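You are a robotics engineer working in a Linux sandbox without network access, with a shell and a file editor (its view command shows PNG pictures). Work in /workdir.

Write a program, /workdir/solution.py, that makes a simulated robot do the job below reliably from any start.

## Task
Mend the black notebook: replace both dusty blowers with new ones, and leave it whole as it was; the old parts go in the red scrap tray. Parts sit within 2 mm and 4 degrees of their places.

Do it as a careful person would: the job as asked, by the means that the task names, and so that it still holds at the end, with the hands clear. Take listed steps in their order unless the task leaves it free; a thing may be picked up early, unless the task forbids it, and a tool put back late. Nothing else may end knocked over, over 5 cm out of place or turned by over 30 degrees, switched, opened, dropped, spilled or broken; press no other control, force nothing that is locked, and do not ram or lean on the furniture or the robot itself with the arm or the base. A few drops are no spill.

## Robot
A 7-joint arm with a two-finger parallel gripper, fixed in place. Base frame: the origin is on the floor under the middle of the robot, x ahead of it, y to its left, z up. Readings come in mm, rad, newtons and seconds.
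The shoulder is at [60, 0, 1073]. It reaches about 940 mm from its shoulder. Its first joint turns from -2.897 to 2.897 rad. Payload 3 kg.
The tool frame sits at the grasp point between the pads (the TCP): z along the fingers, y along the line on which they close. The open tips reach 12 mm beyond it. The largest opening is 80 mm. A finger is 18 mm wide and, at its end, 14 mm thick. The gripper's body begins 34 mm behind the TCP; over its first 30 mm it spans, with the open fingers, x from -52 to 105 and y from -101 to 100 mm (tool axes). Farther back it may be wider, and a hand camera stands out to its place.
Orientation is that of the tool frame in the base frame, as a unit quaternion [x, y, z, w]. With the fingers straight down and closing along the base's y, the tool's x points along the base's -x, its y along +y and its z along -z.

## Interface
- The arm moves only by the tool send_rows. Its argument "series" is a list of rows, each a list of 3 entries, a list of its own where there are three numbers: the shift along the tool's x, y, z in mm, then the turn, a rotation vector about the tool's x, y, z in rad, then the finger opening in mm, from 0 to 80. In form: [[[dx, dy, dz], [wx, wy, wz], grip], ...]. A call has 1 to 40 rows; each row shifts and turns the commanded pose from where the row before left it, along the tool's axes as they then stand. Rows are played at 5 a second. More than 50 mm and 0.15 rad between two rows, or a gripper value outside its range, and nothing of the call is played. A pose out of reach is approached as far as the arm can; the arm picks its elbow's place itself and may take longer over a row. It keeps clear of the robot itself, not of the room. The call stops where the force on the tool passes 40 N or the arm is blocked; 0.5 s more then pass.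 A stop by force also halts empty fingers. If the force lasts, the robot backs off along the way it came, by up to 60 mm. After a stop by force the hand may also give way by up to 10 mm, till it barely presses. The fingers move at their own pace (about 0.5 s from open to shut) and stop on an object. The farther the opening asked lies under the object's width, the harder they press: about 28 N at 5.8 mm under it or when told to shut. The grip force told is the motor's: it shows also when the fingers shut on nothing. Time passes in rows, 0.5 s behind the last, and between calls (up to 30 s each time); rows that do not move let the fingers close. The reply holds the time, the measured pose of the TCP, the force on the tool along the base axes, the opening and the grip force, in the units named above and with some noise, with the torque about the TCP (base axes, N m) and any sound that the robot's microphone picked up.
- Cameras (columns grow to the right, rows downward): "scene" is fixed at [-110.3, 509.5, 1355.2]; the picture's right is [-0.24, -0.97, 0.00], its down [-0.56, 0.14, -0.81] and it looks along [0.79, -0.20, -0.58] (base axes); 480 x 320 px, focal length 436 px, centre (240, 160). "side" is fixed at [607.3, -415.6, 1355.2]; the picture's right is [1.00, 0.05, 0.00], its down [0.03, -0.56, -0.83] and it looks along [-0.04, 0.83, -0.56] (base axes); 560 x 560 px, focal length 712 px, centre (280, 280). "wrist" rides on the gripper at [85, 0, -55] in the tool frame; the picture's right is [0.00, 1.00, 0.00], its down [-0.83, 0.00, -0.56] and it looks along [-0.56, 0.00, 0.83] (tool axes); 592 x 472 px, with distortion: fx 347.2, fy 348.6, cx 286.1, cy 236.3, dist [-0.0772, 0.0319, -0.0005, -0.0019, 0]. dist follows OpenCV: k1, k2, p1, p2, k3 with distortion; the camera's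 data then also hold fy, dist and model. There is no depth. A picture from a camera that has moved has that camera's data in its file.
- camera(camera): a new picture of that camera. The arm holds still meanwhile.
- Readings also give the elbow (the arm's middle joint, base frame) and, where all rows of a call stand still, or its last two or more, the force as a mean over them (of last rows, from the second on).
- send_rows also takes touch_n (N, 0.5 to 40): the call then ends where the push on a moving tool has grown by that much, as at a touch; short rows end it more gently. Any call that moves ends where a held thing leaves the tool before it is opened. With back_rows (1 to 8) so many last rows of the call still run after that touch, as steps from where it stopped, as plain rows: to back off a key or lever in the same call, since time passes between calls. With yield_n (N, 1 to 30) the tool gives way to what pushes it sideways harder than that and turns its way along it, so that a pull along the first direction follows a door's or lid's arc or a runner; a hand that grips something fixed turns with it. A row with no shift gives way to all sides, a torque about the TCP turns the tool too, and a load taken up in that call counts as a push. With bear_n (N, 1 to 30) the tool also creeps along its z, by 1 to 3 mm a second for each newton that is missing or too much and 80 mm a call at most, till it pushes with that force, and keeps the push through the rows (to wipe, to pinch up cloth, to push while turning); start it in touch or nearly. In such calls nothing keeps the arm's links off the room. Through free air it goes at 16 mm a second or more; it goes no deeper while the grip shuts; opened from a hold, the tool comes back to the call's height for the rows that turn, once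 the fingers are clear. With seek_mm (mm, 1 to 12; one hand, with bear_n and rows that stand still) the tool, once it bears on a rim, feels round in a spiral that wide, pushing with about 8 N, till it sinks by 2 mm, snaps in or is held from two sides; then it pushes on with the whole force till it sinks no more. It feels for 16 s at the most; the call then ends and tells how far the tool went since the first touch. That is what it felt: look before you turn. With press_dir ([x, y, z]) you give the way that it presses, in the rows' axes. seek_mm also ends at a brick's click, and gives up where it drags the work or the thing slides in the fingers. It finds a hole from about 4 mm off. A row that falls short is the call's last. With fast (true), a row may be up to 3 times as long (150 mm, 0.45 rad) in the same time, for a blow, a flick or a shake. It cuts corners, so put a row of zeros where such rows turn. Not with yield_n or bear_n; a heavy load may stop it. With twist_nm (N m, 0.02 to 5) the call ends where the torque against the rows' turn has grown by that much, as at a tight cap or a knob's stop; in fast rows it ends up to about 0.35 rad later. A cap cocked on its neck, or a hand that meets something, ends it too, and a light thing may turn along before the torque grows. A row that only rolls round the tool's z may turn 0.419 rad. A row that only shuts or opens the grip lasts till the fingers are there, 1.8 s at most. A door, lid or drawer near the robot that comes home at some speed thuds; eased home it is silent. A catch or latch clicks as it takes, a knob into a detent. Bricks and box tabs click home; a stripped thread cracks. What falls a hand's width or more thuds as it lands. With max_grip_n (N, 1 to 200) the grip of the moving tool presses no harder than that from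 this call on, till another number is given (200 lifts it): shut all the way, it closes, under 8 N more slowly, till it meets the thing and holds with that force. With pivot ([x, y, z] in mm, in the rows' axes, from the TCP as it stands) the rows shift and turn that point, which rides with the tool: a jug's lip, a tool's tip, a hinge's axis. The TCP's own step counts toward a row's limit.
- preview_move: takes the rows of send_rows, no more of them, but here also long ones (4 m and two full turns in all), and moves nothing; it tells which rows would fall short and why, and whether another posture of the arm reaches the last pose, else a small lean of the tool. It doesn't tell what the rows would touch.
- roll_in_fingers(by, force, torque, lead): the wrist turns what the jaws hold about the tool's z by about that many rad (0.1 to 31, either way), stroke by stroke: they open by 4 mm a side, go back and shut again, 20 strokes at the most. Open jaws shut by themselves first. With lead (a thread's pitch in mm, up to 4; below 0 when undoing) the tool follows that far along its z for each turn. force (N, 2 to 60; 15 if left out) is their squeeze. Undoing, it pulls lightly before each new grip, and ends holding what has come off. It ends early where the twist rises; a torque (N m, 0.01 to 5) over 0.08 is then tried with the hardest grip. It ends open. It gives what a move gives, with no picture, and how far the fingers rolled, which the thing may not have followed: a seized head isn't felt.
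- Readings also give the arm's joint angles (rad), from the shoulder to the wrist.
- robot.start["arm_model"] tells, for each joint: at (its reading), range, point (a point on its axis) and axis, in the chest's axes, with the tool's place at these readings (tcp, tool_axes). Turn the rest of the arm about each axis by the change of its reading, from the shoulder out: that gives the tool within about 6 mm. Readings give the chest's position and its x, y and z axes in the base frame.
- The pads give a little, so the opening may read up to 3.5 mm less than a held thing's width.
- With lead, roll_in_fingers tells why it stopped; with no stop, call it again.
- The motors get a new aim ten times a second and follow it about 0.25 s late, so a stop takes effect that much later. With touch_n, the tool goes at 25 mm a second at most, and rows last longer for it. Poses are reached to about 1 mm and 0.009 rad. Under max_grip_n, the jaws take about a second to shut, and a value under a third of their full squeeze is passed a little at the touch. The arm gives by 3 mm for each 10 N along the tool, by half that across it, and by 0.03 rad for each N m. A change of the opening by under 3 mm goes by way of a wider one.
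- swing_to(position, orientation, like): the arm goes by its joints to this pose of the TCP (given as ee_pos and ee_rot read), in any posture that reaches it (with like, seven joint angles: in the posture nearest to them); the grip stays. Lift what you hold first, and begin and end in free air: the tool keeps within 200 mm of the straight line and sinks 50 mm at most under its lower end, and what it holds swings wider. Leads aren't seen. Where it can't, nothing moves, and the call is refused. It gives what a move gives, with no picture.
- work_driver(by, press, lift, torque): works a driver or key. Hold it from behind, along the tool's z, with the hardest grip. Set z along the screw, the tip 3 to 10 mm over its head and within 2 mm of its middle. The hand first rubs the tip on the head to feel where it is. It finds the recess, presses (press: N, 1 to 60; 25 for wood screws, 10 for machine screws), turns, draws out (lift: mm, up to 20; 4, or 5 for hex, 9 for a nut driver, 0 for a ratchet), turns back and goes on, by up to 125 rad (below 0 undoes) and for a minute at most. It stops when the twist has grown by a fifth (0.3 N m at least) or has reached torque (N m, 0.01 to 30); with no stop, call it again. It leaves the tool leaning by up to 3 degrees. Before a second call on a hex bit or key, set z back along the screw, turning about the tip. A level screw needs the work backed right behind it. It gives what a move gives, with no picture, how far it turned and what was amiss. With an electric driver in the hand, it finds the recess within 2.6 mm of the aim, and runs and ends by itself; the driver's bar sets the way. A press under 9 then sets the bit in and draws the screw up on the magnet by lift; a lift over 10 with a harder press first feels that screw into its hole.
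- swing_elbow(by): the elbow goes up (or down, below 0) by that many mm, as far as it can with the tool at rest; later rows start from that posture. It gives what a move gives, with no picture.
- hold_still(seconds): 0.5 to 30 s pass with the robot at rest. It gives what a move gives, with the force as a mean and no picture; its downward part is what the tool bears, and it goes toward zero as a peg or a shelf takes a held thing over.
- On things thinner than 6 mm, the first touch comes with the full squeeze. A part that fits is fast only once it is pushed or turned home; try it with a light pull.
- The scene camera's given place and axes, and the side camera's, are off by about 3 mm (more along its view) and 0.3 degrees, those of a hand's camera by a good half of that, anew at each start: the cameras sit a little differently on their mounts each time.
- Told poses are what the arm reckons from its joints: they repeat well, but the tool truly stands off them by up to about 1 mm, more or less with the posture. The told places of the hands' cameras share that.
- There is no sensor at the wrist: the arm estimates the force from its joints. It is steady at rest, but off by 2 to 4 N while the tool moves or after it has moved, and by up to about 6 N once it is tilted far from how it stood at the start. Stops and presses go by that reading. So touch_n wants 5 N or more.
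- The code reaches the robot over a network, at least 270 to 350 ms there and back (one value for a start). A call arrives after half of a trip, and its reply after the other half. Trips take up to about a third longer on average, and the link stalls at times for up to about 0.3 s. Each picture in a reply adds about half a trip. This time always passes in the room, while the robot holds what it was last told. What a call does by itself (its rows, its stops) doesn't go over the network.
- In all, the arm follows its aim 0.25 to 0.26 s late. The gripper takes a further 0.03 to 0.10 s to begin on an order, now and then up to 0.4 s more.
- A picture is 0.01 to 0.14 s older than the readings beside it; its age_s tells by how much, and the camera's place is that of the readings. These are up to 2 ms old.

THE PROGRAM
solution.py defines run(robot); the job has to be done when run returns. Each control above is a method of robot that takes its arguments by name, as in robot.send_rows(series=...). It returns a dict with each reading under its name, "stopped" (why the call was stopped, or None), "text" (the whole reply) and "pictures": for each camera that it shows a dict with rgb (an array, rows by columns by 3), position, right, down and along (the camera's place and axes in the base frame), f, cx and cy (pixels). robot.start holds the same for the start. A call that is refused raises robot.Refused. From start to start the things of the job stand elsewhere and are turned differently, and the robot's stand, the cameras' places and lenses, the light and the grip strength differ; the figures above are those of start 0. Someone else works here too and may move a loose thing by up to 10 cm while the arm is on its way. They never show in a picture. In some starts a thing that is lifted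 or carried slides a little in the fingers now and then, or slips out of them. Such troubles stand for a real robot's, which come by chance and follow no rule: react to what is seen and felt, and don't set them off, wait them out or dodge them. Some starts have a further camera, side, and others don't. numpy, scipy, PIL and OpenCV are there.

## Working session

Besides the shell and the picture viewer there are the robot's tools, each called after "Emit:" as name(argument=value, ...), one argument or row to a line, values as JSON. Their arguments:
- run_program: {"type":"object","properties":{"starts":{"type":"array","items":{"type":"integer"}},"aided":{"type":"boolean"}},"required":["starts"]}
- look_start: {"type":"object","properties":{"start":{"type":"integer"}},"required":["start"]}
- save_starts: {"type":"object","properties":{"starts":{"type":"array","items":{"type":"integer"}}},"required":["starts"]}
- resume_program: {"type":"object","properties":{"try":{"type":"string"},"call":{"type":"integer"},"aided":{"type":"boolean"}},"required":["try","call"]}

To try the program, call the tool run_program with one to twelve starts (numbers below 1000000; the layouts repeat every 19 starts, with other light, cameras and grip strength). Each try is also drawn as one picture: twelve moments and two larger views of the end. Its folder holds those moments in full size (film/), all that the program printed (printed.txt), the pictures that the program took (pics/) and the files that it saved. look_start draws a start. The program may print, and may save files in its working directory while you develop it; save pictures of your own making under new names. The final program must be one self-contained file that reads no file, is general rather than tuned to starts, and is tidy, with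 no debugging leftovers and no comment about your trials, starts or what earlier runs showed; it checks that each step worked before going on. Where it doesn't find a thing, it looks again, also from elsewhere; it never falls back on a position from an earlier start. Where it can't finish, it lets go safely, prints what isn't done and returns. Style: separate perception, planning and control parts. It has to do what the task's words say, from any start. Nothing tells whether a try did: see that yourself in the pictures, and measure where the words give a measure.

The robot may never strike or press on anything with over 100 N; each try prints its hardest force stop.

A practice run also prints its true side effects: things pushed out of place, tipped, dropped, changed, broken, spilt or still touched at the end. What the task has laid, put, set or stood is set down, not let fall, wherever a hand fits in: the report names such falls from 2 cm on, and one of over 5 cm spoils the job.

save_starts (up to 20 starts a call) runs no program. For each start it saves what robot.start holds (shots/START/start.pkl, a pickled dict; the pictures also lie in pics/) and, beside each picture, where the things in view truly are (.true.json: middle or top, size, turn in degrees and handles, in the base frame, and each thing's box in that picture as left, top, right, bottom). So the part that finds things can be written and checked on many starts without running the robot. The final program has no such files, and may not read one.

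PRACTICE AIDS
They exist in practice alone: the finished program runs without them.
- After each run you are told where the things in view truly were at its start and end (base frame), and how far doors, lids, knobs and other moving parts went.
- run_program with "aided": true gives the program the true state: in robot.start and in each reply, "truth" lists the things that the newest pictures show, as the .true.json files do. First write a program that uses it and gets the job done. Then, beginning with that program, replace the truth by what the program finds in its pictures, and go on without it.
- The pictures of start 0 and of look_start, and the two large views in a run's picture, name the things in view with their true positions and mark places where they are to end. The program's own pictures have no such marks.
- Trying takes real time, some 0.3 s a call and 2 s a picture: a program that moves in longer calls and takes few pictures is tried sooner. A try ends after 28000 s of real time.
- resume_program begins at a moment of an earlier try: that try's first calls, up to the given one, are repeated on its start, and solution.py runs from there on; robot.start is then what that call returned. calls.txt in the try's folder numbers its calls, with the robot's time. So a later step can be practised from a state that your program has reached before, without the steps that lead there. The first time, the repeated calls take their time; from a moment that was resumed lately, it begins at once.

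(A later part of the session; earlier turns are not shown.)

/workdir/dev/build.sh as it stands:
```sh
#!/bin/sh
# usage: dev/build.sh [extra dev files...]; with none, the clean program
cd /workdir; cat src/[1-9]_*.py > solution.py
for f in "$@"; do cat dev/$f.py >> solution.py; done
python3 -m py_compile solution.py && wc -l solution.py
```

Emit:
run_program(
  starts=[500,502,504,506,508,510,512,514,516,518],
)

```text
start 500: the program ran to its end; ended at 724 s after 344 calls; force stops 0; side effects: none; picture: runs/048_start500/film.png
truly, at the start (base frame, mm): new blower middle [583.0, 202.0, 744.0], turned -45.0 degrees; new blower middle [654.0, 131.0, 744.0], turned -45.0 degrees; bottom cover middle [371.0, 329.0, 765.0], turned -45.0 degrees; scrap top [523.0, 71.0, 738.0], turned -45.0 degrees; red scrap tray middle [523.0, 71.0, 746.0], turned -45.0 degrees; blue work board middle [445.0, 241.0, 729.0], turned -45.0 degrees; black notebook middle [373.0, 331.0, 748.0], turned -45.0 degrees; computer mouse middle [752.0, 315.0, 741.0], turned -49.0 degrees; solid state drive middle [757.0, -92.0, 727.0], turned -47.0 degrees; notebook leaflet middle [555.0, 511.0, 857.0], turned -46.0 degrees
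truly, at the end (base frame, mm): new blower middle [331.0, 427.0, 750.0], turned -45.0 degrees; new blower middle [469.0, 289.0, 750.0], turned -45.0 degrees; bottom cover middle [370.0, 328.0, 765.0], turned -45.0 degrees; dusty blower middle [493.0, 103.0, 743.0], turned -43.0 degrees; dusty blower middle [552.0, 43.0, 743.0], turned -45.0 degrees; scrap top [523.0, 71.0, 738.0], turned -45.0 degrees; red scrap tray middle [523.0, 71.0, 746.0], turned -45.0 degrees; blue work board middle [445.0, 241.0, 729.0], turned -45.0 degrees; solid state drive middle [757.0, -92.0, 727.0], turned -47.0 degrees; black notebook middle [372.0, 330.0, 748.0], turned -45.0 degrees; laptop battery middle [721.0, -184.0, 728.0], turned -44.0 degrees; computer mouse middle [752.0, 315.0, 741.0], turned -49.0 degrees
truly, parts that move: laptop lid turns from 0 (shut) to 130 (open) degrees: -0 at the start, -0 to -0 on the way, -0 at the end
setbacks ['39 dropped cover', '92 dropped dusty blower', '125 dropped dusty blower', '161 dropped new blower', '197 dropped new blower', '233 dropped heat pipe', '292 dropped cover']

start 502: the program ran to its end; ended at 649 s after 307 calls; force stops 0; side effects: none; picture: runs/048_start502/film.png
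truly, at the start (base frame, mm): new blower middle [505.0, -270.0, 744.0], turned -90.0 degrees; new blower middle [505.0, -370.0, 744.0], turned -90.0 degrees; bottom cover middle [445.0, -30.0, 765.0], turned -90.0 degrees; scrap top [370.0, -320.0, 738.0], turned -90.0 degrees; red scrap tray middle [370.0, -320.0, 746.0], turned -90.0 degrees; blue work board middle [435.0, -145.0, 729.0], turned -90.0 degrees; black notebook middle [448.0, -30.0, 748.0], turned -90.0 degrees; computer mouse middle [704.0, -309.0, 741.0], turned -94.0 degrees
truly, at the end (base frame, mm): new blower middle [486.0, 68.0, 750.0], turned -90.0 degrees; new blower middle [486.0, -128.0, 750.0], turned -90.0 degrees; bottom cover middle [444.0, -30.0, 765.0], turned -90.0 degrees; dusty blower middle [370.0, -276.0, 743.0], turned -90.0 degrees; dusty blower middle [370.0, -362.0, 743.0], turned 0.0 degrees; scrap top [370.0, -320.0, 738.0], turned -90.0 degrees; red scrap tray middle [370.0, -320.0, 746.0], turned -90.0 degrees; blue work board middle [435.0, -145.0, 729.0], turned -90.0 degrees; solid state drive middle [420.0, -600.0, 727.0], turned -92.0 degrees; black notebook middle [447.0, -30.0, 748.0], turned -90.0 degrees; laptop battery middle [330.0, -640.0, 728.0], turned -89.0 degrees; computer mouse middle [704.0, -309.0, 741.0], turned -94.0 degrees
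truly, parts that move: laptop lid turns from 0 (shut) to 130 (open) degrees: -0 at the start, -0 to -0 on the way, -0 at the end
setbacks ['36 a part slipped out of the fingers', '71 dropped heat pipe', '126 dropped dusty blower', '164 dropped new blower', '209 dropped new blower', '276 dropped cover']

start 504: the program ran to its end; ended at 655 s after 322 calls; force stops 0; side effects: none; picture: runs/048_start504/film.png
truly, at the start (base frame, mm): new blower middle [370.0, 555.0, 744.0], turned 0.0 degrees; new blower middle [470.0, 555.0, 744.0], turned 0.0 degrees; bottom cover middle [130.0, 495.0, 765.0], turned 0.0 degrees; scrap top [420.0, 420.0, 738.0], turned 0.0 degrees; red scrap tray middle [420.0, 420.0, 746.0], turned 0.0 degrees; blue work board middle [245.0, 485.0, 729.0], turned 0.0 degrees; black notebook middle [130.0, 498.0, 748.0], turned 0.0 degrees; computer mouse middle [409.0, 754.0, 741.0], turned -4.0 degrees; notebook leaflet middle [133.0, 764.0, 857.0], turned -2.0 degrees
truly, at the end (base frame, mm): new blower middle [32.0, 536.0, 750.0], turned 0.0 degrees; new blower middle [228.0, 536.0, 750.0], turned 0.0 degrees; bottom cover middle [130.0, 494.0, 765.0], turned 0.0 degrees; dusty blower middle [377.0, 419.0, 743.0], turned 1.0 degrees; dusty blower middle [465.0, 418.0, 743.0], turned 0.0 degrees; scrap top [423.0, 420.0, 738.0], turned 0.0 degrees; red scrap tray middle [423.0, 420.0, 746.0], turned 0.0 degrees; blue work board middle [245.0, 485.0, 729.0], turned 0.0 degrees; solid state drive middle [700.0, 470.0, 727.0], turned -2.0 degrees; black notebook middle [130.0, 497.0, 748.0], turned 0.0 degrees; laptop battery middle [740.0, 380.0, 728.0], turned 1.0 degrees; computer mouse middle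 [409.0, 754.0, 741.0], turned -4.0 degrees
truly, parts that move: laptop lid turns from 0 (shut) to 130 (open) degrees: -0 at the start, -0 to -0 on the way, -0 at the end
setbacks ['39 dropped cover', '75 dropped heat pipe', '109 dropped dusty blower', '142 dropped dusty blower', '175 dropped new blower', '211 dropped new blower', '248 dropped heat pipe', '290 dropped cover']

start 506: the program ran to its end; ended at 631 s after 301 calls; force stops 0; side effects: none; picture: runs/048_start506/film.png
truly, at the start (base frame, mm): new blower middle [370.0, 655.0, 744.0], turned 0.0 degrees; new blower middle [470.0, 655.0, 744.0], turned 0.0 degrees; bottom cover middle [130.0, 595.0, 765.0], turned 0.0 degrees; scrap top [420.0, 520.0, 738.0], turned 0.0 degrees; black notebook middle [130.0, 598.0, 748.0], turned 0.0 degrees
truly, at the end (base frame, mm): new blower middle [32.0, 636.0, 750.0], turned 0.0 degrees; new blower middle [228.0, 636.0, 750.0], turned 0.0 degrees; bottom cover middle [130.0, 594.0, 765.0], turned 0.0 degrees; dusty blower middle [377.0, 520.0, 743.0], turned 0.0 degrees; dusty blower middle [462.0, 520.0, 743.0], turned 0.0 degrees; scrap top [420.0, 520.0, 738.0], turned 0.0 degrees; red scrap tray middle [420.0, 520.0, 746.0], turned 0.0 degrees; blue work board middle [245.0, 585.0, 729.0], turned 0.0 degrees; solid state drive middle [700.0, 570.0, 727.0], turned -2.0 degrees; black notebook middle [130.0, 597.0, 748.0], turned 0.0 degrees; laptop battery middle [740.0, 480.0, 728.0], turned 1.0 degrees; computer mouse middle [409.0, 854.0, 741.0], turned -4.0 degrees
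truly, parts that move: laptop lid turns from 0 (shut) to 130 (open) degrees: -0 at the start, -0 to -0 on the way, -0 at the end
setbacks ['36 dropped cover', '72 dropped heat pipe', '123 dropped dusty blower', '157 dropped new blower', '193 dropped new blower', '229 dropped heat pipe', '270 dropped cover']

start 508: the program ran to its end; ended at 623 s after 294 calls; force stops 0; side effects: none; picture: runs/048_start508/film.png
truly, at the start (base frame, mm): new blower middle [689.0, 95.0, 744.0], turned -45.0 degrees; new blower middle [760.0, 25.0, 744.0], turned -45.0 degrees; bottom cover middle [477.0, 223.0, 765.0], turned -45.0 degrees; scrap top [629.0, -35.0, 738.0], turned -45.0 degrees; red scrap tray middle [629.0, -35.0, 746.0], turned -45.0 degrees; blue work board middle [552.0, 134.0, 729.0], turned -45.0 degrees; black notebook middle [479.0, 225.0, 748.0], turned -45.0 degrees
truly, at the end (base frame, mm): new blower middle [437.0, 322.0, 750.0], turned -45.0 degrees; new blower middle [576.0, 183.0, 750.0], turned -45.0 degrees; bottom cover middle [477.0, 223.0, 765.0], turned -45.0 degrees; dusty blower middle [600.0, -5.0, 743.0], turned -45.0 degrees; dusty blower middle [660.0, -65.0, 743.0], turned -45.0 degrees; scrap top [629.0, -35.0, 738.0], turned -45.0 degrees; red scrap tray middle [629.0, -35.0, 746.0], turned -45.0 degrees; blue work board middle [552.0, 134.0, 729.0], turned -45.0 degrees; solid state drive middle [863.0, -198.0, 727.0], turned -47.0 degrees; black notebook middle [479.0, 225.0, 748.0], turned -45.0 degrees; laptop battery middle [827.0, -290.0, 728.0], turned -44.0 degrees; computer mouse middle [858.0, 209.0, 741.0], turned -49.0 degrees
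truly, parts that move: laptop lid turns from 0 (shut) to 130 (open) degrees: -0 at the start, -0 to -0 on the way, -0 at the end
setbacks ['36 dropped cover', '89 dropped dusty blower', '140 dropped new blower', '197 dropped heat pipe', '259 dropped cover']

start 510: the program ran to its end; ended at 597 s after 294 calls; force stops 0; side effects: none; picture: runs/048_start510/film.png
truly, at the start (base frame, mm): new blower middle [420.0, 705.0, 744.0], turned 0.0 degrees; new blower middle [520.0, 705.0, 744.0], turned 0.0 degrees; bottom cover middle [180.0, 645.0, 765.0], turned 0.0 degrees; scrap top [470.0, 570.0, 738.0], turned 0.0 degrees; black notebook middle [180.0, 648.0, 748.0], turned 0.0 degrees; blue work board middle [295.0, 635.0, 729.0], turned 0.0 degrees
truly, at the end (base frame, mm): new blower middle [82.0, 687.0, 750.0], turned 0.0 degrees; new blower middle [278.0, 687.0, 750.0], turned 0.0 degrees; bottom cover middle [180.0, 645.0, 765.0], turned 0.0 degrees; dusty blower middle [429.0, 570.0, 743.0], turned 0.0 degrees; dusty blower middle [512.0, 567.0, 743.0], turned 0.0 degrees; scrap top [470.0, 570.0, 738.0], turned 0.0 degrees; red scrap tray middle [470.0, 570.0, 746.0], turned 0.0 degrees; blue work board middle [295.0, 635.0, 729.0], turned 0.0 degrees; solid state drive middle [750.0, 620.0, 727.0], turned -2.0 degrees; black notebook middle [180.0, 648.0, 748.0], turned 0.0 degrees; laptop battery middle [790.0, 530.0, 728.0], turned 1.0 degrees; computer mouse middle [459.0, 904.0, 741.0], turned -4.0 degrees
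truly, parts that move: laptop lid turns from 0 (shut) to 130 (open) degrees: -0 at the start, -0 to -0 on the way, -0 at the end
setbacks ['60 dropped heat pipe', '67 the heat pipe was not where it had been', '100 dropped dusty blower', '133 dropped dusty blower', '166 dropped new blower', '241 dropped heat pipe']

start 512: the program ran to its end; ended at 671 s after 313 calls; force stops 0; side effects: none; picture: runs/048_start512/film.png
truly, at the start (base frame, mm): new blower middle [370.0, 605.0, 744.0], turned 0.0 degrees; new blower middle [470.0, 605.0, 744.0], turned 0.0 degrees; bottom cover middle [130.0, 545.0, 765.0], turned 0.0 degrees; scrap top [420.0, 470.0, 738.0], turned 0.0 degrees; red scrap tray middle [420.0, 470.0, 746.0], turned 0.0 degrees; blue work board middle [245.0, 535.0, 729.0], turned 0.0 degrees; black notebook middle [130.0, 548.0, 748.0], turned 0.0 degrees
truly, at the end (base frame, mm): new blower middle [32.0, 585.0, 750.0], turned 0.0 degrees; new blower middle [228.0, 586.0, 750.0], turned 0.0 degrees; bottom cover middle [130.0, 544.0, 765.0], turned 0.0 degrees; dusty blower middle [379.0, 471.0, 743.0], turned 0.0 degrees; dusty blower middle [462.0, 470.0, 743.0], turned 0.0 degrees; scrap top [420.0, 470.0, 738.0], turned 0.0 degrees; red scrap tray middle [420.0, 470.0, 746.0], turned 0.0 degrees; blue work board middle [245.0, 535.0, 729.0], turned 0.0 degrees; solid state drive middle [700.0, 520.0, 727.0], turned -2.0 degrees; black notebook middle [130.0, 547.0, 748.0], turned 0.0 degrees; laptop battery middle [740.0, 430.0, 728.0], turned 1.0 degrees; computer mouse middle [409.0, 804.0, 741.0], turned -4.0 degrees
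truly, parts that move: laptop lid turns from 0 (shut) to 130 (open) degrees: -0 at the start, -0 to -0 on the way, -0 at the end
setbacks ['39 dropped cover', '76 dropped heat pipe', '114 dropped dusty blower', '150 dropped dusty blower', '185 dropped new blower', '242 dropped heat pipe']

start 514: the program ran to its end; ended at 594 s after 291 calls; force stops 0; side effects: none; picture: runs/048_start514/film.png
truly, at the start (base frame, mm): new blower middle [470.0, 655.0, 744.0], turned 0.0 degrees; new blower middle [570.0, 655.0, 744.0], turned 0.0 degrees; bottom cover middle [230.0, 595.0, 765.0], turned 0.0 degrees; scrap top [520.0, 520.0, 738.0], turned 0.0 degrees; black notebook middle [230.0, 598.0, 748.0], turned 0.0 degrees; blue work board middle [345.0, 585.0, 729.0], turned 0.0 degrees; red scrap tray middle [520.0, 520.0, 746.0], turned 0.0 degrees
truly, at the end (base frame, mm): new blower middle [132.0, 636.0, 750.0], turned 0.0 degrees; new blower middle [328.0, 636.0, 750.0], turned 0.0 degrees; bottom cover middle [230.0, 594.0, 765.0], turned 0.0 degrees; dusty blower middle [477.0, 521.0, 743.0], turned 0.0 degrees; dusty blower middle [563.0, 517.0, 743.0], turned 0.0 degrees; scrap top [520.0, 520.0, 738.0], turned 0.0 degrees; red scrap tray middle [520.0, 520.0, 746.0], turned 0.0 degrees; blue work board middle [345.0, 585.0, 729.0], turned 0.0 degrees; solid state drive middle [800.0, 570.0, 727.0], turned -2.0 degrees; black notebook middle [230.0, 597.0, 748.0], turned 0.0 degrees; laptop battery middle [840.0, 480.0, 728.0], turned 1.0 degrees; computer mouse middle [509.0, 854.0, 741.0], turned -4.0 degrees
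truly, parts that move: laptop lid turns from 0 (shut) to 130 (open) degrees: -0 at the start, -0 to -0 on the way, -0 at the end
setbacks ['39 dropped cover', '129 dropped new blower', '165 dropped new blower', '220 dropped heat pipe', '260 dropped cover']

start 516: the program ran to its end; ended at 539 s after 257 calls; force stops 0; side effects: none; picture: runs/048_start516/film.png
truly, at the start (base frame, mm): new blower middle [583.0, 202.0, 744.0], turned -45.0 degrees; new blower middle [654.0, 131.0, 744.0], turned -45.0 degrees; bottom cover middle [371.0, 329.0, 765.0], turned -45.0 degrees; scrap top [523.0, 71.0, 738.0], turned -45.0 degrees; black notebook middle [373.0, 331.0, 748.0], turned -45.0 degrees; blue work board middle [445.0, 240.0, 729.0], turned -45.0 degrees; notebook leaflet middle [551.0, 509.0, 857.0], turned -45.0 degrees; red scrap tray middle [523.0, 71.0, 746.0], turned -45.0 degrees
truly, at the end (base frame, mm): new blower middle [331.0, 427.0, 750.0], turned -45.0 degrees; new blower middle [470.0, 288.0, 750.0], turned -45.0 degrees; bottom cover middle [371.0, 328.0, 765.0], turned -45.0 degrees; dusty blower middle [494.0, 101.0, 743.0], turned -45.0 degrees; dusty blower middle [551.0, 40.0, 743.0], turned -45.0 degrees; scrap top [523.0, 71.0, 738.0], turned -45.0 degrees; red scrap tray middle [523.0, 71.0, 746.0], turned -45.0 degrees; blue work board middle [445.0, 240.0, 729.0], turned -45.0 degrees; solid state drive middle [757.0, -92.0, 727.0], turned -47.0 degrees; black notebook middle [373.0, 330.0, 748.0], turned -45.0 degrees; laptop battery middle [721.0, -184.0, 728.0], turned -44.0 degrees; computer mouse middle [752.0, 315.0, 741.0], turned -49.0 degrees
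truly, parts that move: laptop lid turns from 0 (shut) to 130 (open) degrees: -0 at the start, -0 to -0 on the way, -0 at the end
setbacks ['36 dropped cover', '90 dropped dusty blower', '141 dropped new blower', '226 dropped cover']

start 518: the program ran to its end; ended at 784 s after 360 calls; force stops 0; side effects: none; picture: runs/048_start518/film.png
truly, at the start (base frame, mm): new blower middle [370.0, 605.0, 744.0], turned 0.0 degrees; new blower middle [470.0, 605.0, 744.0], turned 0.0 degrees; bottom cover middle [130.0, 545.0, 765.0], turned 0.0 degrees; scrap top [420.0, 470.0, 738.0], turned 0.0 degrees; black notebook middle [130.0, 548.0, 748.0], turned 0.0 degrees; notebook leaflet middle [141.0, 799.0, 857.0], turned -1.0 degrees; blue work board middle [245.0, 535.0, 729.0], turned 0.0 degrees
truly, at the end (base frame, mm): new blower middle [32.0, 587.0, 750.0], turned 0.0 degrees; new blower middle [228.0, 586.0, 750.0], turned 0.0 degrees; bottom cover middle [130.0, 544.0, 765.0], turned 0.0 degrees; dusty blower middle [375.0, 470.0, 743.0], turned 0.0 degrees; dusty blower middle [462.0, 470.0, 743.0], turned 0.0 degrees; scrap top [420.0, 470.0, 738.0], turned 0.0 degrees; red scrap tray middle [420.0, 470.0, 746.0], turned 0.0 degrees; blue work board middle [245.0, 535.0, 729.0], turned 0.0 degrees; black notebook middle [130.0, 547.0, 748.0], turned 0.0 degrees; solid state drive middle [700.0, 520.0, 727.0], turned -2.0 degrees; laptop battery middle [740.0, 430.0, 728.0], turned 1.0 degrees; computer mouse middle [409.0, 804.0, 741.0], turned -4.0 degrees
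truly, parts that move: laptop lid turns from 0 (shut) to 130 (open) degrees: -0 at the start, -0 to -0 on the way, -0 at the end
setbacks ['42 dropped cover', '78 dropped heat pipe', '111 dropped dusty blower', '145 dropped dusty blower', '179 dropped new blower', '215 dropped new blower', '251 dropped heat pipe', '310 dropped cover']
```

```bash
cd /workdir && dev/build.sh && awk 'length>100' solution.py; grep -n -E "open\(|pickle|print\(|truth|_S\[|import " solution.py; python3 -m pyflakes solution.py 2>&1 | head; grep -n "#" solution.py | grep -v "# ===" ; md5sum solution.py; cp solution.py dev/final_candidate.py
```

```text
1690 solution.py
9:from contextlib import suppress
10:from dataclasses import dataclass, replace
11:from functools import partial
12:from itertools import product
13:from typing import Callable
15:import cv2
16:import numpy as np
17:from scipy import fft
18:from scipy.ndimage import maximum_filter1d
19:from scipy.optimize import least_squares
20:from scipy.spatial.transform import Rotation
1688:        print(f"Stopped: {setback}. Not done: {'; '.join(name for name, _ in steps)}.")
python3.13: No module named pyflakes
23:# Geometry
163:# The things. Each frame lies on the thing's top; as the parts sit in the
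164:# notebook, x runs along its long side and y toward its hinges.
210:# Round the closed notebook: the heights of the work board and the table, the table's front edge,
211:# and the room that is kept clear for the leaflet.
335:    heading: float              # of the hand, in the part's frame
336:    width: float                # of the part between the fingers
337:    aside: float = 0.0          # of the fingers from the part's middle, along its y
345:    cell: float                 # the grain of the search for it
346:    stand_off: float            # how far above it the tool stands for a good look
348:    turns: float = np.pi        # the range of turns that the search tells apart
349:    tilts: tuple = ()           # how it may lie after a fall
350:    pitches: tuple = ()         # the shifts after which a pattern on it repeats
351:    faint: float = 0.0          # the share of its edges that may fade in the hand's shadow
353:    tips: tuple = ()            # how far below its top the fingers reach: by choice and at most
354:    lean: float = 0.0           # the most that the hand may lean to seat it
387:# The hand, in the tool frame.
403:# Perception: pictures
484:# Perception: fitting a shape to the edges in a picture
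601:# Perception: searching a picture
736:# Perception: keeping track of the things
816:# Planning
1150:# Control: the arm
1255:# Control: looking at things and moving them
1506:# Control: the job
952b02f29949a06106e39a417d82bc56  solution.py
```

Emit:
run_program(
  starts=[1000,1001,1002,1003,1004,1005,1006,1007,1008,1009,1010,1011],
)

```text
start 1000: the program ran to its end; ended at 385 s after 193 calls; force stops 0; side effects: none; picture: runs/049_start1000/film.png
truly, at the start (base frame, mm): new blower middle [370.0, 655.0, 744.0], turned 0.0 degrees; new blower middle [470.0, 655.0, 744.0], turned 0.0 degrees; bottom cover middle [130.0, 595.0, 765.0], turned 0.0 degrees; scrap top [420.0, 520.0, 738.0], turned 0.0 degrees; red scrap tray middle [420.0, 520.0, 746.0], turned 0.0 degrees
truly, at the end (base frame, mm): new blower middle [32.0, 636.0, 750.0], turned 0.0 degrees; new blower middle [228.0, 636.0, 750.0], turned 0.0 degrees; bottom cover middle [130.0, 594.0, 765.0], turned 0.0 degrees; dusty blower middle [378.0, 520.0, 743.0], turned 0.0 degrees; dusty blower middle [463.0, 521.0, 743.0], turned 0.0 degrees; scrap top [420.0, 520.0, 738.0], turned 0.0 degrees; red scrap tray middle [420.0, 520.0, 746.0], turned 0.0 degrees; blue work board middle [245.0, 585.0, 729.0], turned 0.0 degrees; solid state drive middle [700.0, 570.0, 727.0], turned -2.0 degrees; black notebook middle [130.0, 597.0, 748.0], turned 0.0 degrees; laptop battery middle [740.0, 480.0, 728.0], turned 1.0 degrees; computer mouse middle [409.0, 854.0, 741.0], turned -4.0 degrees
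truly, parts that move: laptop lid turns from 0 (shut) to 130 (open) degrees: -0 at the start, -0 to -0 on the way, -0 at the end

start 1001: the program ran to its end; ended at 391 s after 193 calls; force stops 0; side effects: none; picture: runs/049_start1001/film.png
truly, at the start (base frame, mm): new blower middle [370.0, 555.0, 744.0], turned 0.0 degrees; new blower middle [470.0, 555.0, 744.0], turned 0.0 degrees; bottom cover middle [130.0, 495.0, 765.0], turned 0.0 degrees; scrap top [420.0, 420.0, 738.0], turned 0.0 degrees; black notebook middle [130.0, 498.0, 748.0], turned 0.0 degrees; blue work board middle [245.0, 485.0, 729.0], turned 0.0 degrees; notebook leaflet middle [117.0, 778.0, 857.0], turned -3.0 degrees
truly, at the end (base frame, mm): new blower middle [32.0, 536.0, 750.0], turned 0.0 degrees; new blower middle [228.0, 536.0, 750.0], turned 0.0 degrees; bottom cover middle [130.0, 494.0, 765.0], turned 0.0 degrees; dusty blower middle [377.0, 417.0, 743.0], turned 0.0 degrees; dusty blower middle [462.0, 420.0, 743.0], turned 0.0 degrees; scrap top [420.0, 420.0, 738.0], turned 0.0 degrees; red scrap tray middle [420.0, 420.0, 746.0], turned 0.0 degrees; blue work board middle [245.0, 485.0, 729.0], turned 0.0 degrees; solid state drive middle [700.0, 470.0, 727.0], turned -2.0 degrees; black notebook middle [130.0, 497.0, 748.0], turned 0.0 degrees; laptop battery middle [740.0, 380.0, 728.0], turned 1.0 degrees; computer mouse middle [409.0, 754.0, 741.0], turned -4.0 degrees
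truly, parts that move: laptop lid turns from 0 (shut) to 130 (open) degrees: -0 at the start, -0 to -0 on the way, -0 at the end

start 1002: the program ran to its end; ended at 462 s after 223 calls; force stops 0; side effects: none; picture: runs/049_start1002/film.png
truly, at the start (base frame, mm): new blower middle [689.0, 95.0, 744.0], turned -45.0 degrees; new blower middle [760.0, 25.0, 744.0], turned -45.0 degrees; bottom cover middle [477.0, 223.0, 765.0], turned -45.0 degrees; scrap top [629.0, -35.0, 738.0], turned -45.0 degrees; black notebook middle [479.0, 225.0, 748.0], turned -45.0 degrees; blue work board middle [552.0, 134.0, 729.0], turned -45.0 degrees; red scrap tray middle [629.0, -35.0, 746.0], turned -45.0 degrees; notebook leaflet middle [683.0, 422.0, 857.0], turned -46.0 degrees
truly, at the end (base frame, mm): new blower middle [438.0, 321.0, 750.0], turned -45.0 degrees; new blower middle [576.0, 182.0, 750.0], turned -45.0 degrees; bottom cover middle [477.0, 222.0, 765.0], turned -45.0 degrees; dusty blower middle [599.0, -4.0, 743.0], turned -45.0 degrees; dusty blower middle [659.0, -65.0, 743.0], turned -45.0 degrees; scrap top [629.0, -35.0, 738.0], turned -45.0 degrees; red scrap tray middle [629.0, -35.0, 746.0], turned -45.0 degrees; blue work board middle [552.0, 134.0, 729.0], turned -45.0 degrees; solid state drive middle [863.0, -198.0, 727.0], turned -47.0 degrees; black notebook middle [479.0, 224.0, 748.0], turned -45.0 degrees; laptop battery middle [827.0, -290.0, 728.0], turned -44.0 degrees; computer mouse middle [858.0, 209.0, 741.0], turned -49.0 degrees

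start 1003: the program ran to its end; ended at 427 s after 211 calls; force stops 0; side effects: none; picture: runs/049_start1003/film.png
truly, at the start (base frame, mm): new blower middle [420.0, 605.0, 744.0], turned 0.0 degrees; new blower middle [520.0, 605.0, 744.0], turned 0.0 degrees; bottom cover middle [180.0, 545.0, 765.0], turned 0.0 degrees; scrap top [461.0, 496.0, 738.0], turned -179.0 degrees; red scrap tray middle [461.0, 496.0, 746.0], turned -179.0 degrees
truly, at the end (base frame, mm): new blower middle [82.0, 586.0, 750.0], turned 0.0 degrees; new blower middle [278.0, 586.0, 750.0], turned 0.0 degrees; bottom cover middle [180.0, 544.0, 765.0], turned 0.0 degrees; dusty blower middle [416.0, 496.0, 743.0], turned 1.0 degrees; dusty blower middle [503.0, 497.0, 743.0], turned 1.0 degrees; scrap top [461.0, 496.0, 738.0], turned -179.0 degrees; red scrap tray middle [461.0, 496.0, 746.0], turned -179.0 degrees; blue work board middle [295.0, 535.0, 729.0], turned 0.0 degrees; black notebook middle [180.0, 547.0, 748.0], turned 0.0 degrees; solid state drive middle [750.0, 520.0, 727.0], turned -2.0 degrees; computer mouse middle [459.0, 804.0, 741.0], turned -4.0 degrees; laptop battery middle [790.0, 430.0, 728.0], turned 1.0 degrees

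start 1004: the program ran to its end; ended at 438 s after 216 calls; force stops 0; side effects: none; picture: runs/049_start1004/film.png
truly, at the start (base frame, mm): new blower middle [420.0, 705.0, 744.0], turned 0.0 degrees; new blower middle [520.0, 705.0, 744.0], turned 0.0 degrees; bottom cover middle [180.0, 645.0, 765.0], turned 0.0 degrees; scrap top [470.0, 570.0, 738.0], turned 0.0 degrees; black notebook middle [180.0, 648.0, 748.0], turned 0.0 degrees; blue work board middle [295.0, 635.0, 729.0], turned 0.0 degrees
truly, at the end (base frame, mm): new blower middle [82.0, 687.0, 750.0], turned 0.0 degrees; new blower middle [278.0, 686.0, 750.0], turned 0.0 degrees; bottom cover middle [180.0, 645.0, 765.0], turned 0.0 degrees; dusty blower middle [425.0, 570.0, 743.0], turned 0.0 degrees; dusty blower middle [512.0, 570.0, 743.0], turned 0.0 degrees; scrap top [470.0, 570.0, 738.0], turned 0.0 degrees; red scrap tray middle [470.0, 570.0, 746.0], turned 0.0 degrees; blue work board middle [295.0, 635.0, 729.0], turned 0.0 degrees; solid state drive middle [750.0, 620.0, 727.0], turned -2.0 degrees; black notebook middle [180.0, 648.0, 748.0], turned 0.0 degrees; laptop battery middle [790.0, 530.0, 728.0], turned 1.0 degrees; computer mouse middle [459.0, 904.0, 741.0], turned -4.0 degrees
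truly, parts that move: laptop lid turns from 0 (shut) to 130 (open) degrees: -0 at the start, -0 to -0 on the way, -0 at the end

start 1005: the program ran to its end; ended at 396 s after 189 calls; force stops 0; side effects: none; picture: runs/049_start1005/film.png
truly, at the start (base frame, mm): new blower middle [654.0, 272.0, 744.0], turned -45.0 degrees; new blower middle [725.0, 202.0, 744.0], turned -45.0 degrees; bottom cover middle [442.0, 400.0, 765.0], turned -45.0 degrees; scrap top [594.0, 141.0, 738.0], turned -45.0 degrees; black notebook middle [444.0, 402.0, 748.0], turned -45.0 degrees
truly, at the end (base frame, mm): new blower middle [402.0, 498.0, 750.0], turned -45.0 degrees; new blower middle [541.0, 360.0, 750.0], turned -45.0 degrees; bottom cover middle [442.0, 399.0, 765.0], turned -45.0 degrees; dusty blower middle [562.0, 171.0, 743.0], turned -45.0 degrees; dusty blower middle [623.0, 112.0, 743.0], turned -45.0 degrees; scrap top [594.0, 141.0, 738.0], turned -45.0 degrees; red scrap tray middle [594.0, 141.0, 746.0], turned -45.0 degrees; blue work board middle [516.0, 311.0, 729.0], turned -45.0 degrees; solid state drive middle [827.0, -21.0, 727.0], turned -47.0 degrees; black notebook middle [444.0, 401.0, 748.0], turned -45.0 degrees; laptop battery middle [792.0, -113.0, 728.0], turned -44.0 degrees; computer mouse middle [822.0, 386.0, 741.0], turned -49.0 degrees
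truly, parts that move: laptop lid turns from 0 (shut) to 130 (open) degrees: -0 at the start, -0 to -0 on the way, -0 at the end

start 1006: the program ran to its end; ended at 393 s after 193 calls; force stops 0; side effects: none; picture: runs/049_start1006/film.png
truly, at the start (base frame, mm): new blower middle [370.0, 605.0, 744.0], turned 0.0 degrees; new blower middle [470.0, 605.0, 744.0], turned 0.0 degrees; bottom cover middle [130.0, 545.0, 765.0], turned 0.0 degrees; scrap top [420.0, 470.0, 738.0], turned 0.0 degrees; black notebook middle [130.0, 548.0, 748.0], turned 0.0 degrees
truly, at the end (base frame, mm): new blower middle [32.0, 586.0, 750.0], turned 0.0 degrees; new blower middle [228.0, 586.0, 750.0], turned 0.0 degrees; bottom cover middle [130.0, 544.0, 765.0], turned 0.0 degrees; dusty blower middle [376.0, 471.0, 743.0], turned 0.0 degrees; dusty blower middle [464.0, 470.0, 743.0], turned -2.0 degrees; scrap top [420.0, 470.0, 738.0], turned 0.0 degrees; red scrap tray middle [420.0, 470.0, 746.0], turned 0.0 degrees; blue work board middle [245.0, 535.0, 729.0], turned 0.0 degrees; solid state drive middle [700.0, 520.0, 727.0], turned -2.0 degrees; black notebook middle [130.0, 547.0, 748.0], turned 0.0 degrees; laptop battery middle [740.0, 430.0, 728.0], turned 1.0 degrees; computer mouse middle [409.0, 804.0, 741.0], turned -4.0 degrees
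truly, parts that move: laptop lid turns from 0 (shut) to 130 (open) degrees: -0 at the start, -0 to -0 on the way, -0 at the end

start 1007: the program ran to its end; ended at 382 s after 189 calls; force stops 0; side effects: none; picture: runs/049_start1007/film.png
truly, at the start (base frame, mm): new blower middle [725.0, 272.0, 744.0], turned -45.0 degrees; new blower middle [795.0, 202.0, 744.0], turned -45.0 degrees; bottom cover middle [513.0, 400.0, 765.0], turned -45.0 degrees; scrap top [665.0, 141.0, 738.0], turned -45.0 degrees; black notebook middle [515.0, 402.0, 748.0], turned -45.0 degrees; blue work board middle [587.0, 311.0, 729.0], turned -45.0 degrees
truly, at the end (base frame, mm): new blower middle [473.0, 498.0, 750.0], turned -45.0 degrees; new blower middle [612.0, 360.0, 750.0], turned -45.0 degrees; bottom cover middle [513.0, 399.0, 765.0], turned -45.0 degrees; dusty blower middle [633.0, 173.0, 743.0], turned -45.0 degrees; dusty blower middle [695.0, 112.0, 743.0], turned -45.0 degrees; scrap top [665.0, 141.0, 738.0], turned -45.0 degrees; red scrap tray middle [665.0, 141.0, 746.0], turned -45.0 degrees; blue work board middle [587.0, 311.0, 729.0], turned -45.0 degrees; solid state drive middle [898.0, -21.0, 727.0], turned -47.0 degrees; black notebook middle [515.0, 401.0, 748.0], turned -45.0 degrees; laptop battery middle [863.0, -113.0, 728.0], turned -44.0 degrees; computer mouse middle [893.0, 386.0, 741.0], turned -49.0 degrees

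start 1008: the program ran to its end; ended at 444 s after 218 calls; force stops 0; side effects: none; picture: runs/049_start1008/film.png
truly, at the start (base frame, mm): new blower middle [470.0, 655.0, 744.0], turned 0.0 degrees; new blower middle [570.0, 655.0, 744.0], turned 0.0 degrees; bottom cover middle [230.0, 595.0, 765.0], turned 0.0 degrees; scrap top [520.0, 520.0, 738.0], turned 0.0 degrees
truly, at the end (base frame, mm): new blower middle [132.0, 637.0, 750.0], turned 0.0 degrees; new blower middle [328.0, 636.0, 750.0], turned 0.0 degrees; bottom cover middle [230.0, 595.0, 765.0], turned 0.0 degrees; dusty blower middle [478.0, 521.0, 743.0], turned 0.0 degrees; dusty blower middle [562.0, 519.0, 743.0], turned 1.0 degrees; scrap top [520.0, 520.0, 738.0], turned 0.0 degrees; red scrap tray middle [520.0, 520.0, 746.0], turned 0.0 degrees; blue work board middle [345.0, 585.0, 729.0], turned 0.0 degrees; solid state drive middle [800.0, 570.0, 727.0], turned -2.0 degrees; black notebook middle [230.0, 598.0, 748.0], turned 0.0 degrees; laptop battery middle [840.0, 480.0, 728.0], turned 1.0 degrees; computer mouse middle [509.0, 854.0, 741.0], turned -4.0 degrees
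truly, parts that move: laptop lid turns from 0 (shut) to 130 (open) degrees: -0 at the start, -0 to -0 on the way, -0 at the end

start 1009: the program ran to its end; ended at 395 s after 192 calls; force stops 0; side effects: none; picture: runs/049_start1009/film.png
truly, at the start (base frame, mm): new blower middle [555.0, -320.0, 744.0], turned -90.0 degrees; new blower middle [555.0, -420.0, 744.0], turned -90.0 degrees; bottom cover middle [495.0, -80.0, 765.0], turned -90.0 degrees; scrap top [420.0, -370.0, 738.0], turned -90.0 degrees; red scrap tray middle [420.0, -370.0, 746.0], turned -90.0 degrees; blue work board middle [485.0, -195.0, 729.0], turned -90.0 degrees; black notebook middle [498.0, -80.0, 748.0], turned -90.0 degrees; computer mouse middle [754.0, -359.0, 741.0], turned -94.0 degrees; notebook leaflet middle [757.0, -74.0, 857.0], turned -91.0 degrees; solid state drive middle [470.0, -650.0, 727.0], turned -92.0 degrees
truly, at the end (base frame, mm): new blower middle [537.0, 18.0, 750.0], turned -90.0 degrees; new blower middle [536.0, -178.0, 750.0], turned -90.0 degrees; bottom cover middle [495.0, -80.0, 765.0], turned -90.0 degrees; dusty blower middle [420.0, -328.0, 743.0], turned -90.0 degrees; dusty blower middle [419.0, -412.0, 743.0], turned -90.0 degrees; scrap top [420.0, -370.0, 738.0], turned -90.0 degrees; red scrap tray middle [420.0, -370.0, 746.0], turned -90.0 degrees; blue work board middle [485.0, -195.0, 729.0], turned -90.0 degrees; solid state drive middle [470.0, -650.0, 727.0], turned -92.0 degrees; black notebook middle [498.0, -80.0, 748.0], turned -90.0 degrees; laptop battery middle [380.0, -690.0, 728.0], turned -89.0 degrees; computer mouse middle [754.0, -359.0, 741.0], turned -94.0 degrees
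truly, parts that move: laptop lid turns from 0 (shut) to 130 (open) degrees: -0 at the start, -0 to -0 on the way, -0 at the end

start 1010: the program ran to its end; ended at 426 s after 208 calls; force stops 0; side effects: none; picture: runs/049_start1010/film.png
truly, at the start (base frame, mm): new blower middle [583.0, 202.0, 744.0], turned -45.0 degrees; new blower middle [654.0, 131.0, 744.0], turned -45.0 degrees; bottom cover middle [371.0, 329.0, 765.0], turned -45.0 degrees; scrap top [523.0, 71.0, 738.0], turned -45.0 degrees; blue work board middle [445.0, 240.0, 729.0], turned -45.0 degrees; black notebook middle [373.0, 331.0, 748.0], turned -45.0 degrees; red scrap tray middle [523.0, 71.0, 746.0], turned -45.0 degrees; notebook leaflet middle [551.0, 509.0, 857.0], turned -45.0 degrees
truly, at the end (base frame, mm): new blower middle [331.0, 427.0, 750.0], turned -45.0 degrees; new blower middle [469.0, 288.0, 750.0], turned -45.0 degrees; bottom cover middle [370.0, 328.0, 765.0], turned -45.0 degrees; dusty blower middle [492.0, 99.0, 743.0], turned -44.0 degrees; dusty blower middle [553.0, 40.0, 743.0], turned -45.0 degrees; scrap top [523.0, 71.0, 738.0], turned -45.0 degrees; red scrap tray middle [523.0, 71.0, 746.0], turned -45.0 degrees; blue work board middle [445.0, 240.0, 729.0], turned -45.0 degrees; solid state drive middle [757.0, -92.0, 727.0], turned -47.0 degrees; black notebook middle [372.0, 330.0, 748.0], turned -45.0 degrees; laptop battery middle [721.0, -184.0, 728.0], turned -44.0 degrees; computer mouse middle [752.0, 315.0, 741.0], turned -49.0 degrees

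start 1011: the program ran to its end; ended at 399 s after 193 calls; force stops 0; side effects: none; picture: runs/049_start1011/film.png
truly, at the start (base frame, mm): new blower middle [420.0, 605.0, 744.0], turned 0.0 degrees; new blower middle [520.0, 605.0, 744.0], turned 0.0 degrees; bottom cover middle [180.0, 545.0, 765.0], turned 0.0 degrees; scrap top [470.0, 470.0, 738.0], turned 0.0 degrees; red scrap tray middle [470.0, 470.0, 746.0], turned 0.0 degrees; blue work board middle [295.0, 535.0, 729.0], turned 0.0 degrees; black notebook middle [180.0, 548.0, 748.0], turned 0.0 degrees
truly, at the end (base frame, mm): new blower middle [82.0, 587.0, 750.0], turned 0.0 degrees; new blower middle [278.0, 587.0, 750.0], turned 0.0 degrees; bottom cover middle [180.0, 545.0, 765.0], turned 0.0 degrees; dusty blower middle [428.0, 469.0, 743.0], turned 0.0 degrees; dusty blower middle [512.0, 470.0, 743.0], turned 0.0 degrees; scrap top [470.0, 470.0, 738.0], turned 0.0 degrees; red scrap tray middle [470.0, 470.0, 746.0], turned 0.0 degrees; blue work board middle [295.0, 535.0, 729.0], turned 0.0 degrees; solid state drive middle [750.0, 520.0, 727.0], turned -2.0 degrees; black notebook middle [180.0, 548.0, 748.0], turned 0.0 degrees; laptop battery middle [790.0, 430.0, 728.0], turned 1.0 degrees; computer mouse middle [459.0, 804.0, 741.0], turned -4.0 degrees
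truly, parts that move: laptop lid turns from 0 (shut) to 130 (open) degrees: -0 at the start, -0 to -0 on the way, -0 at the end
```

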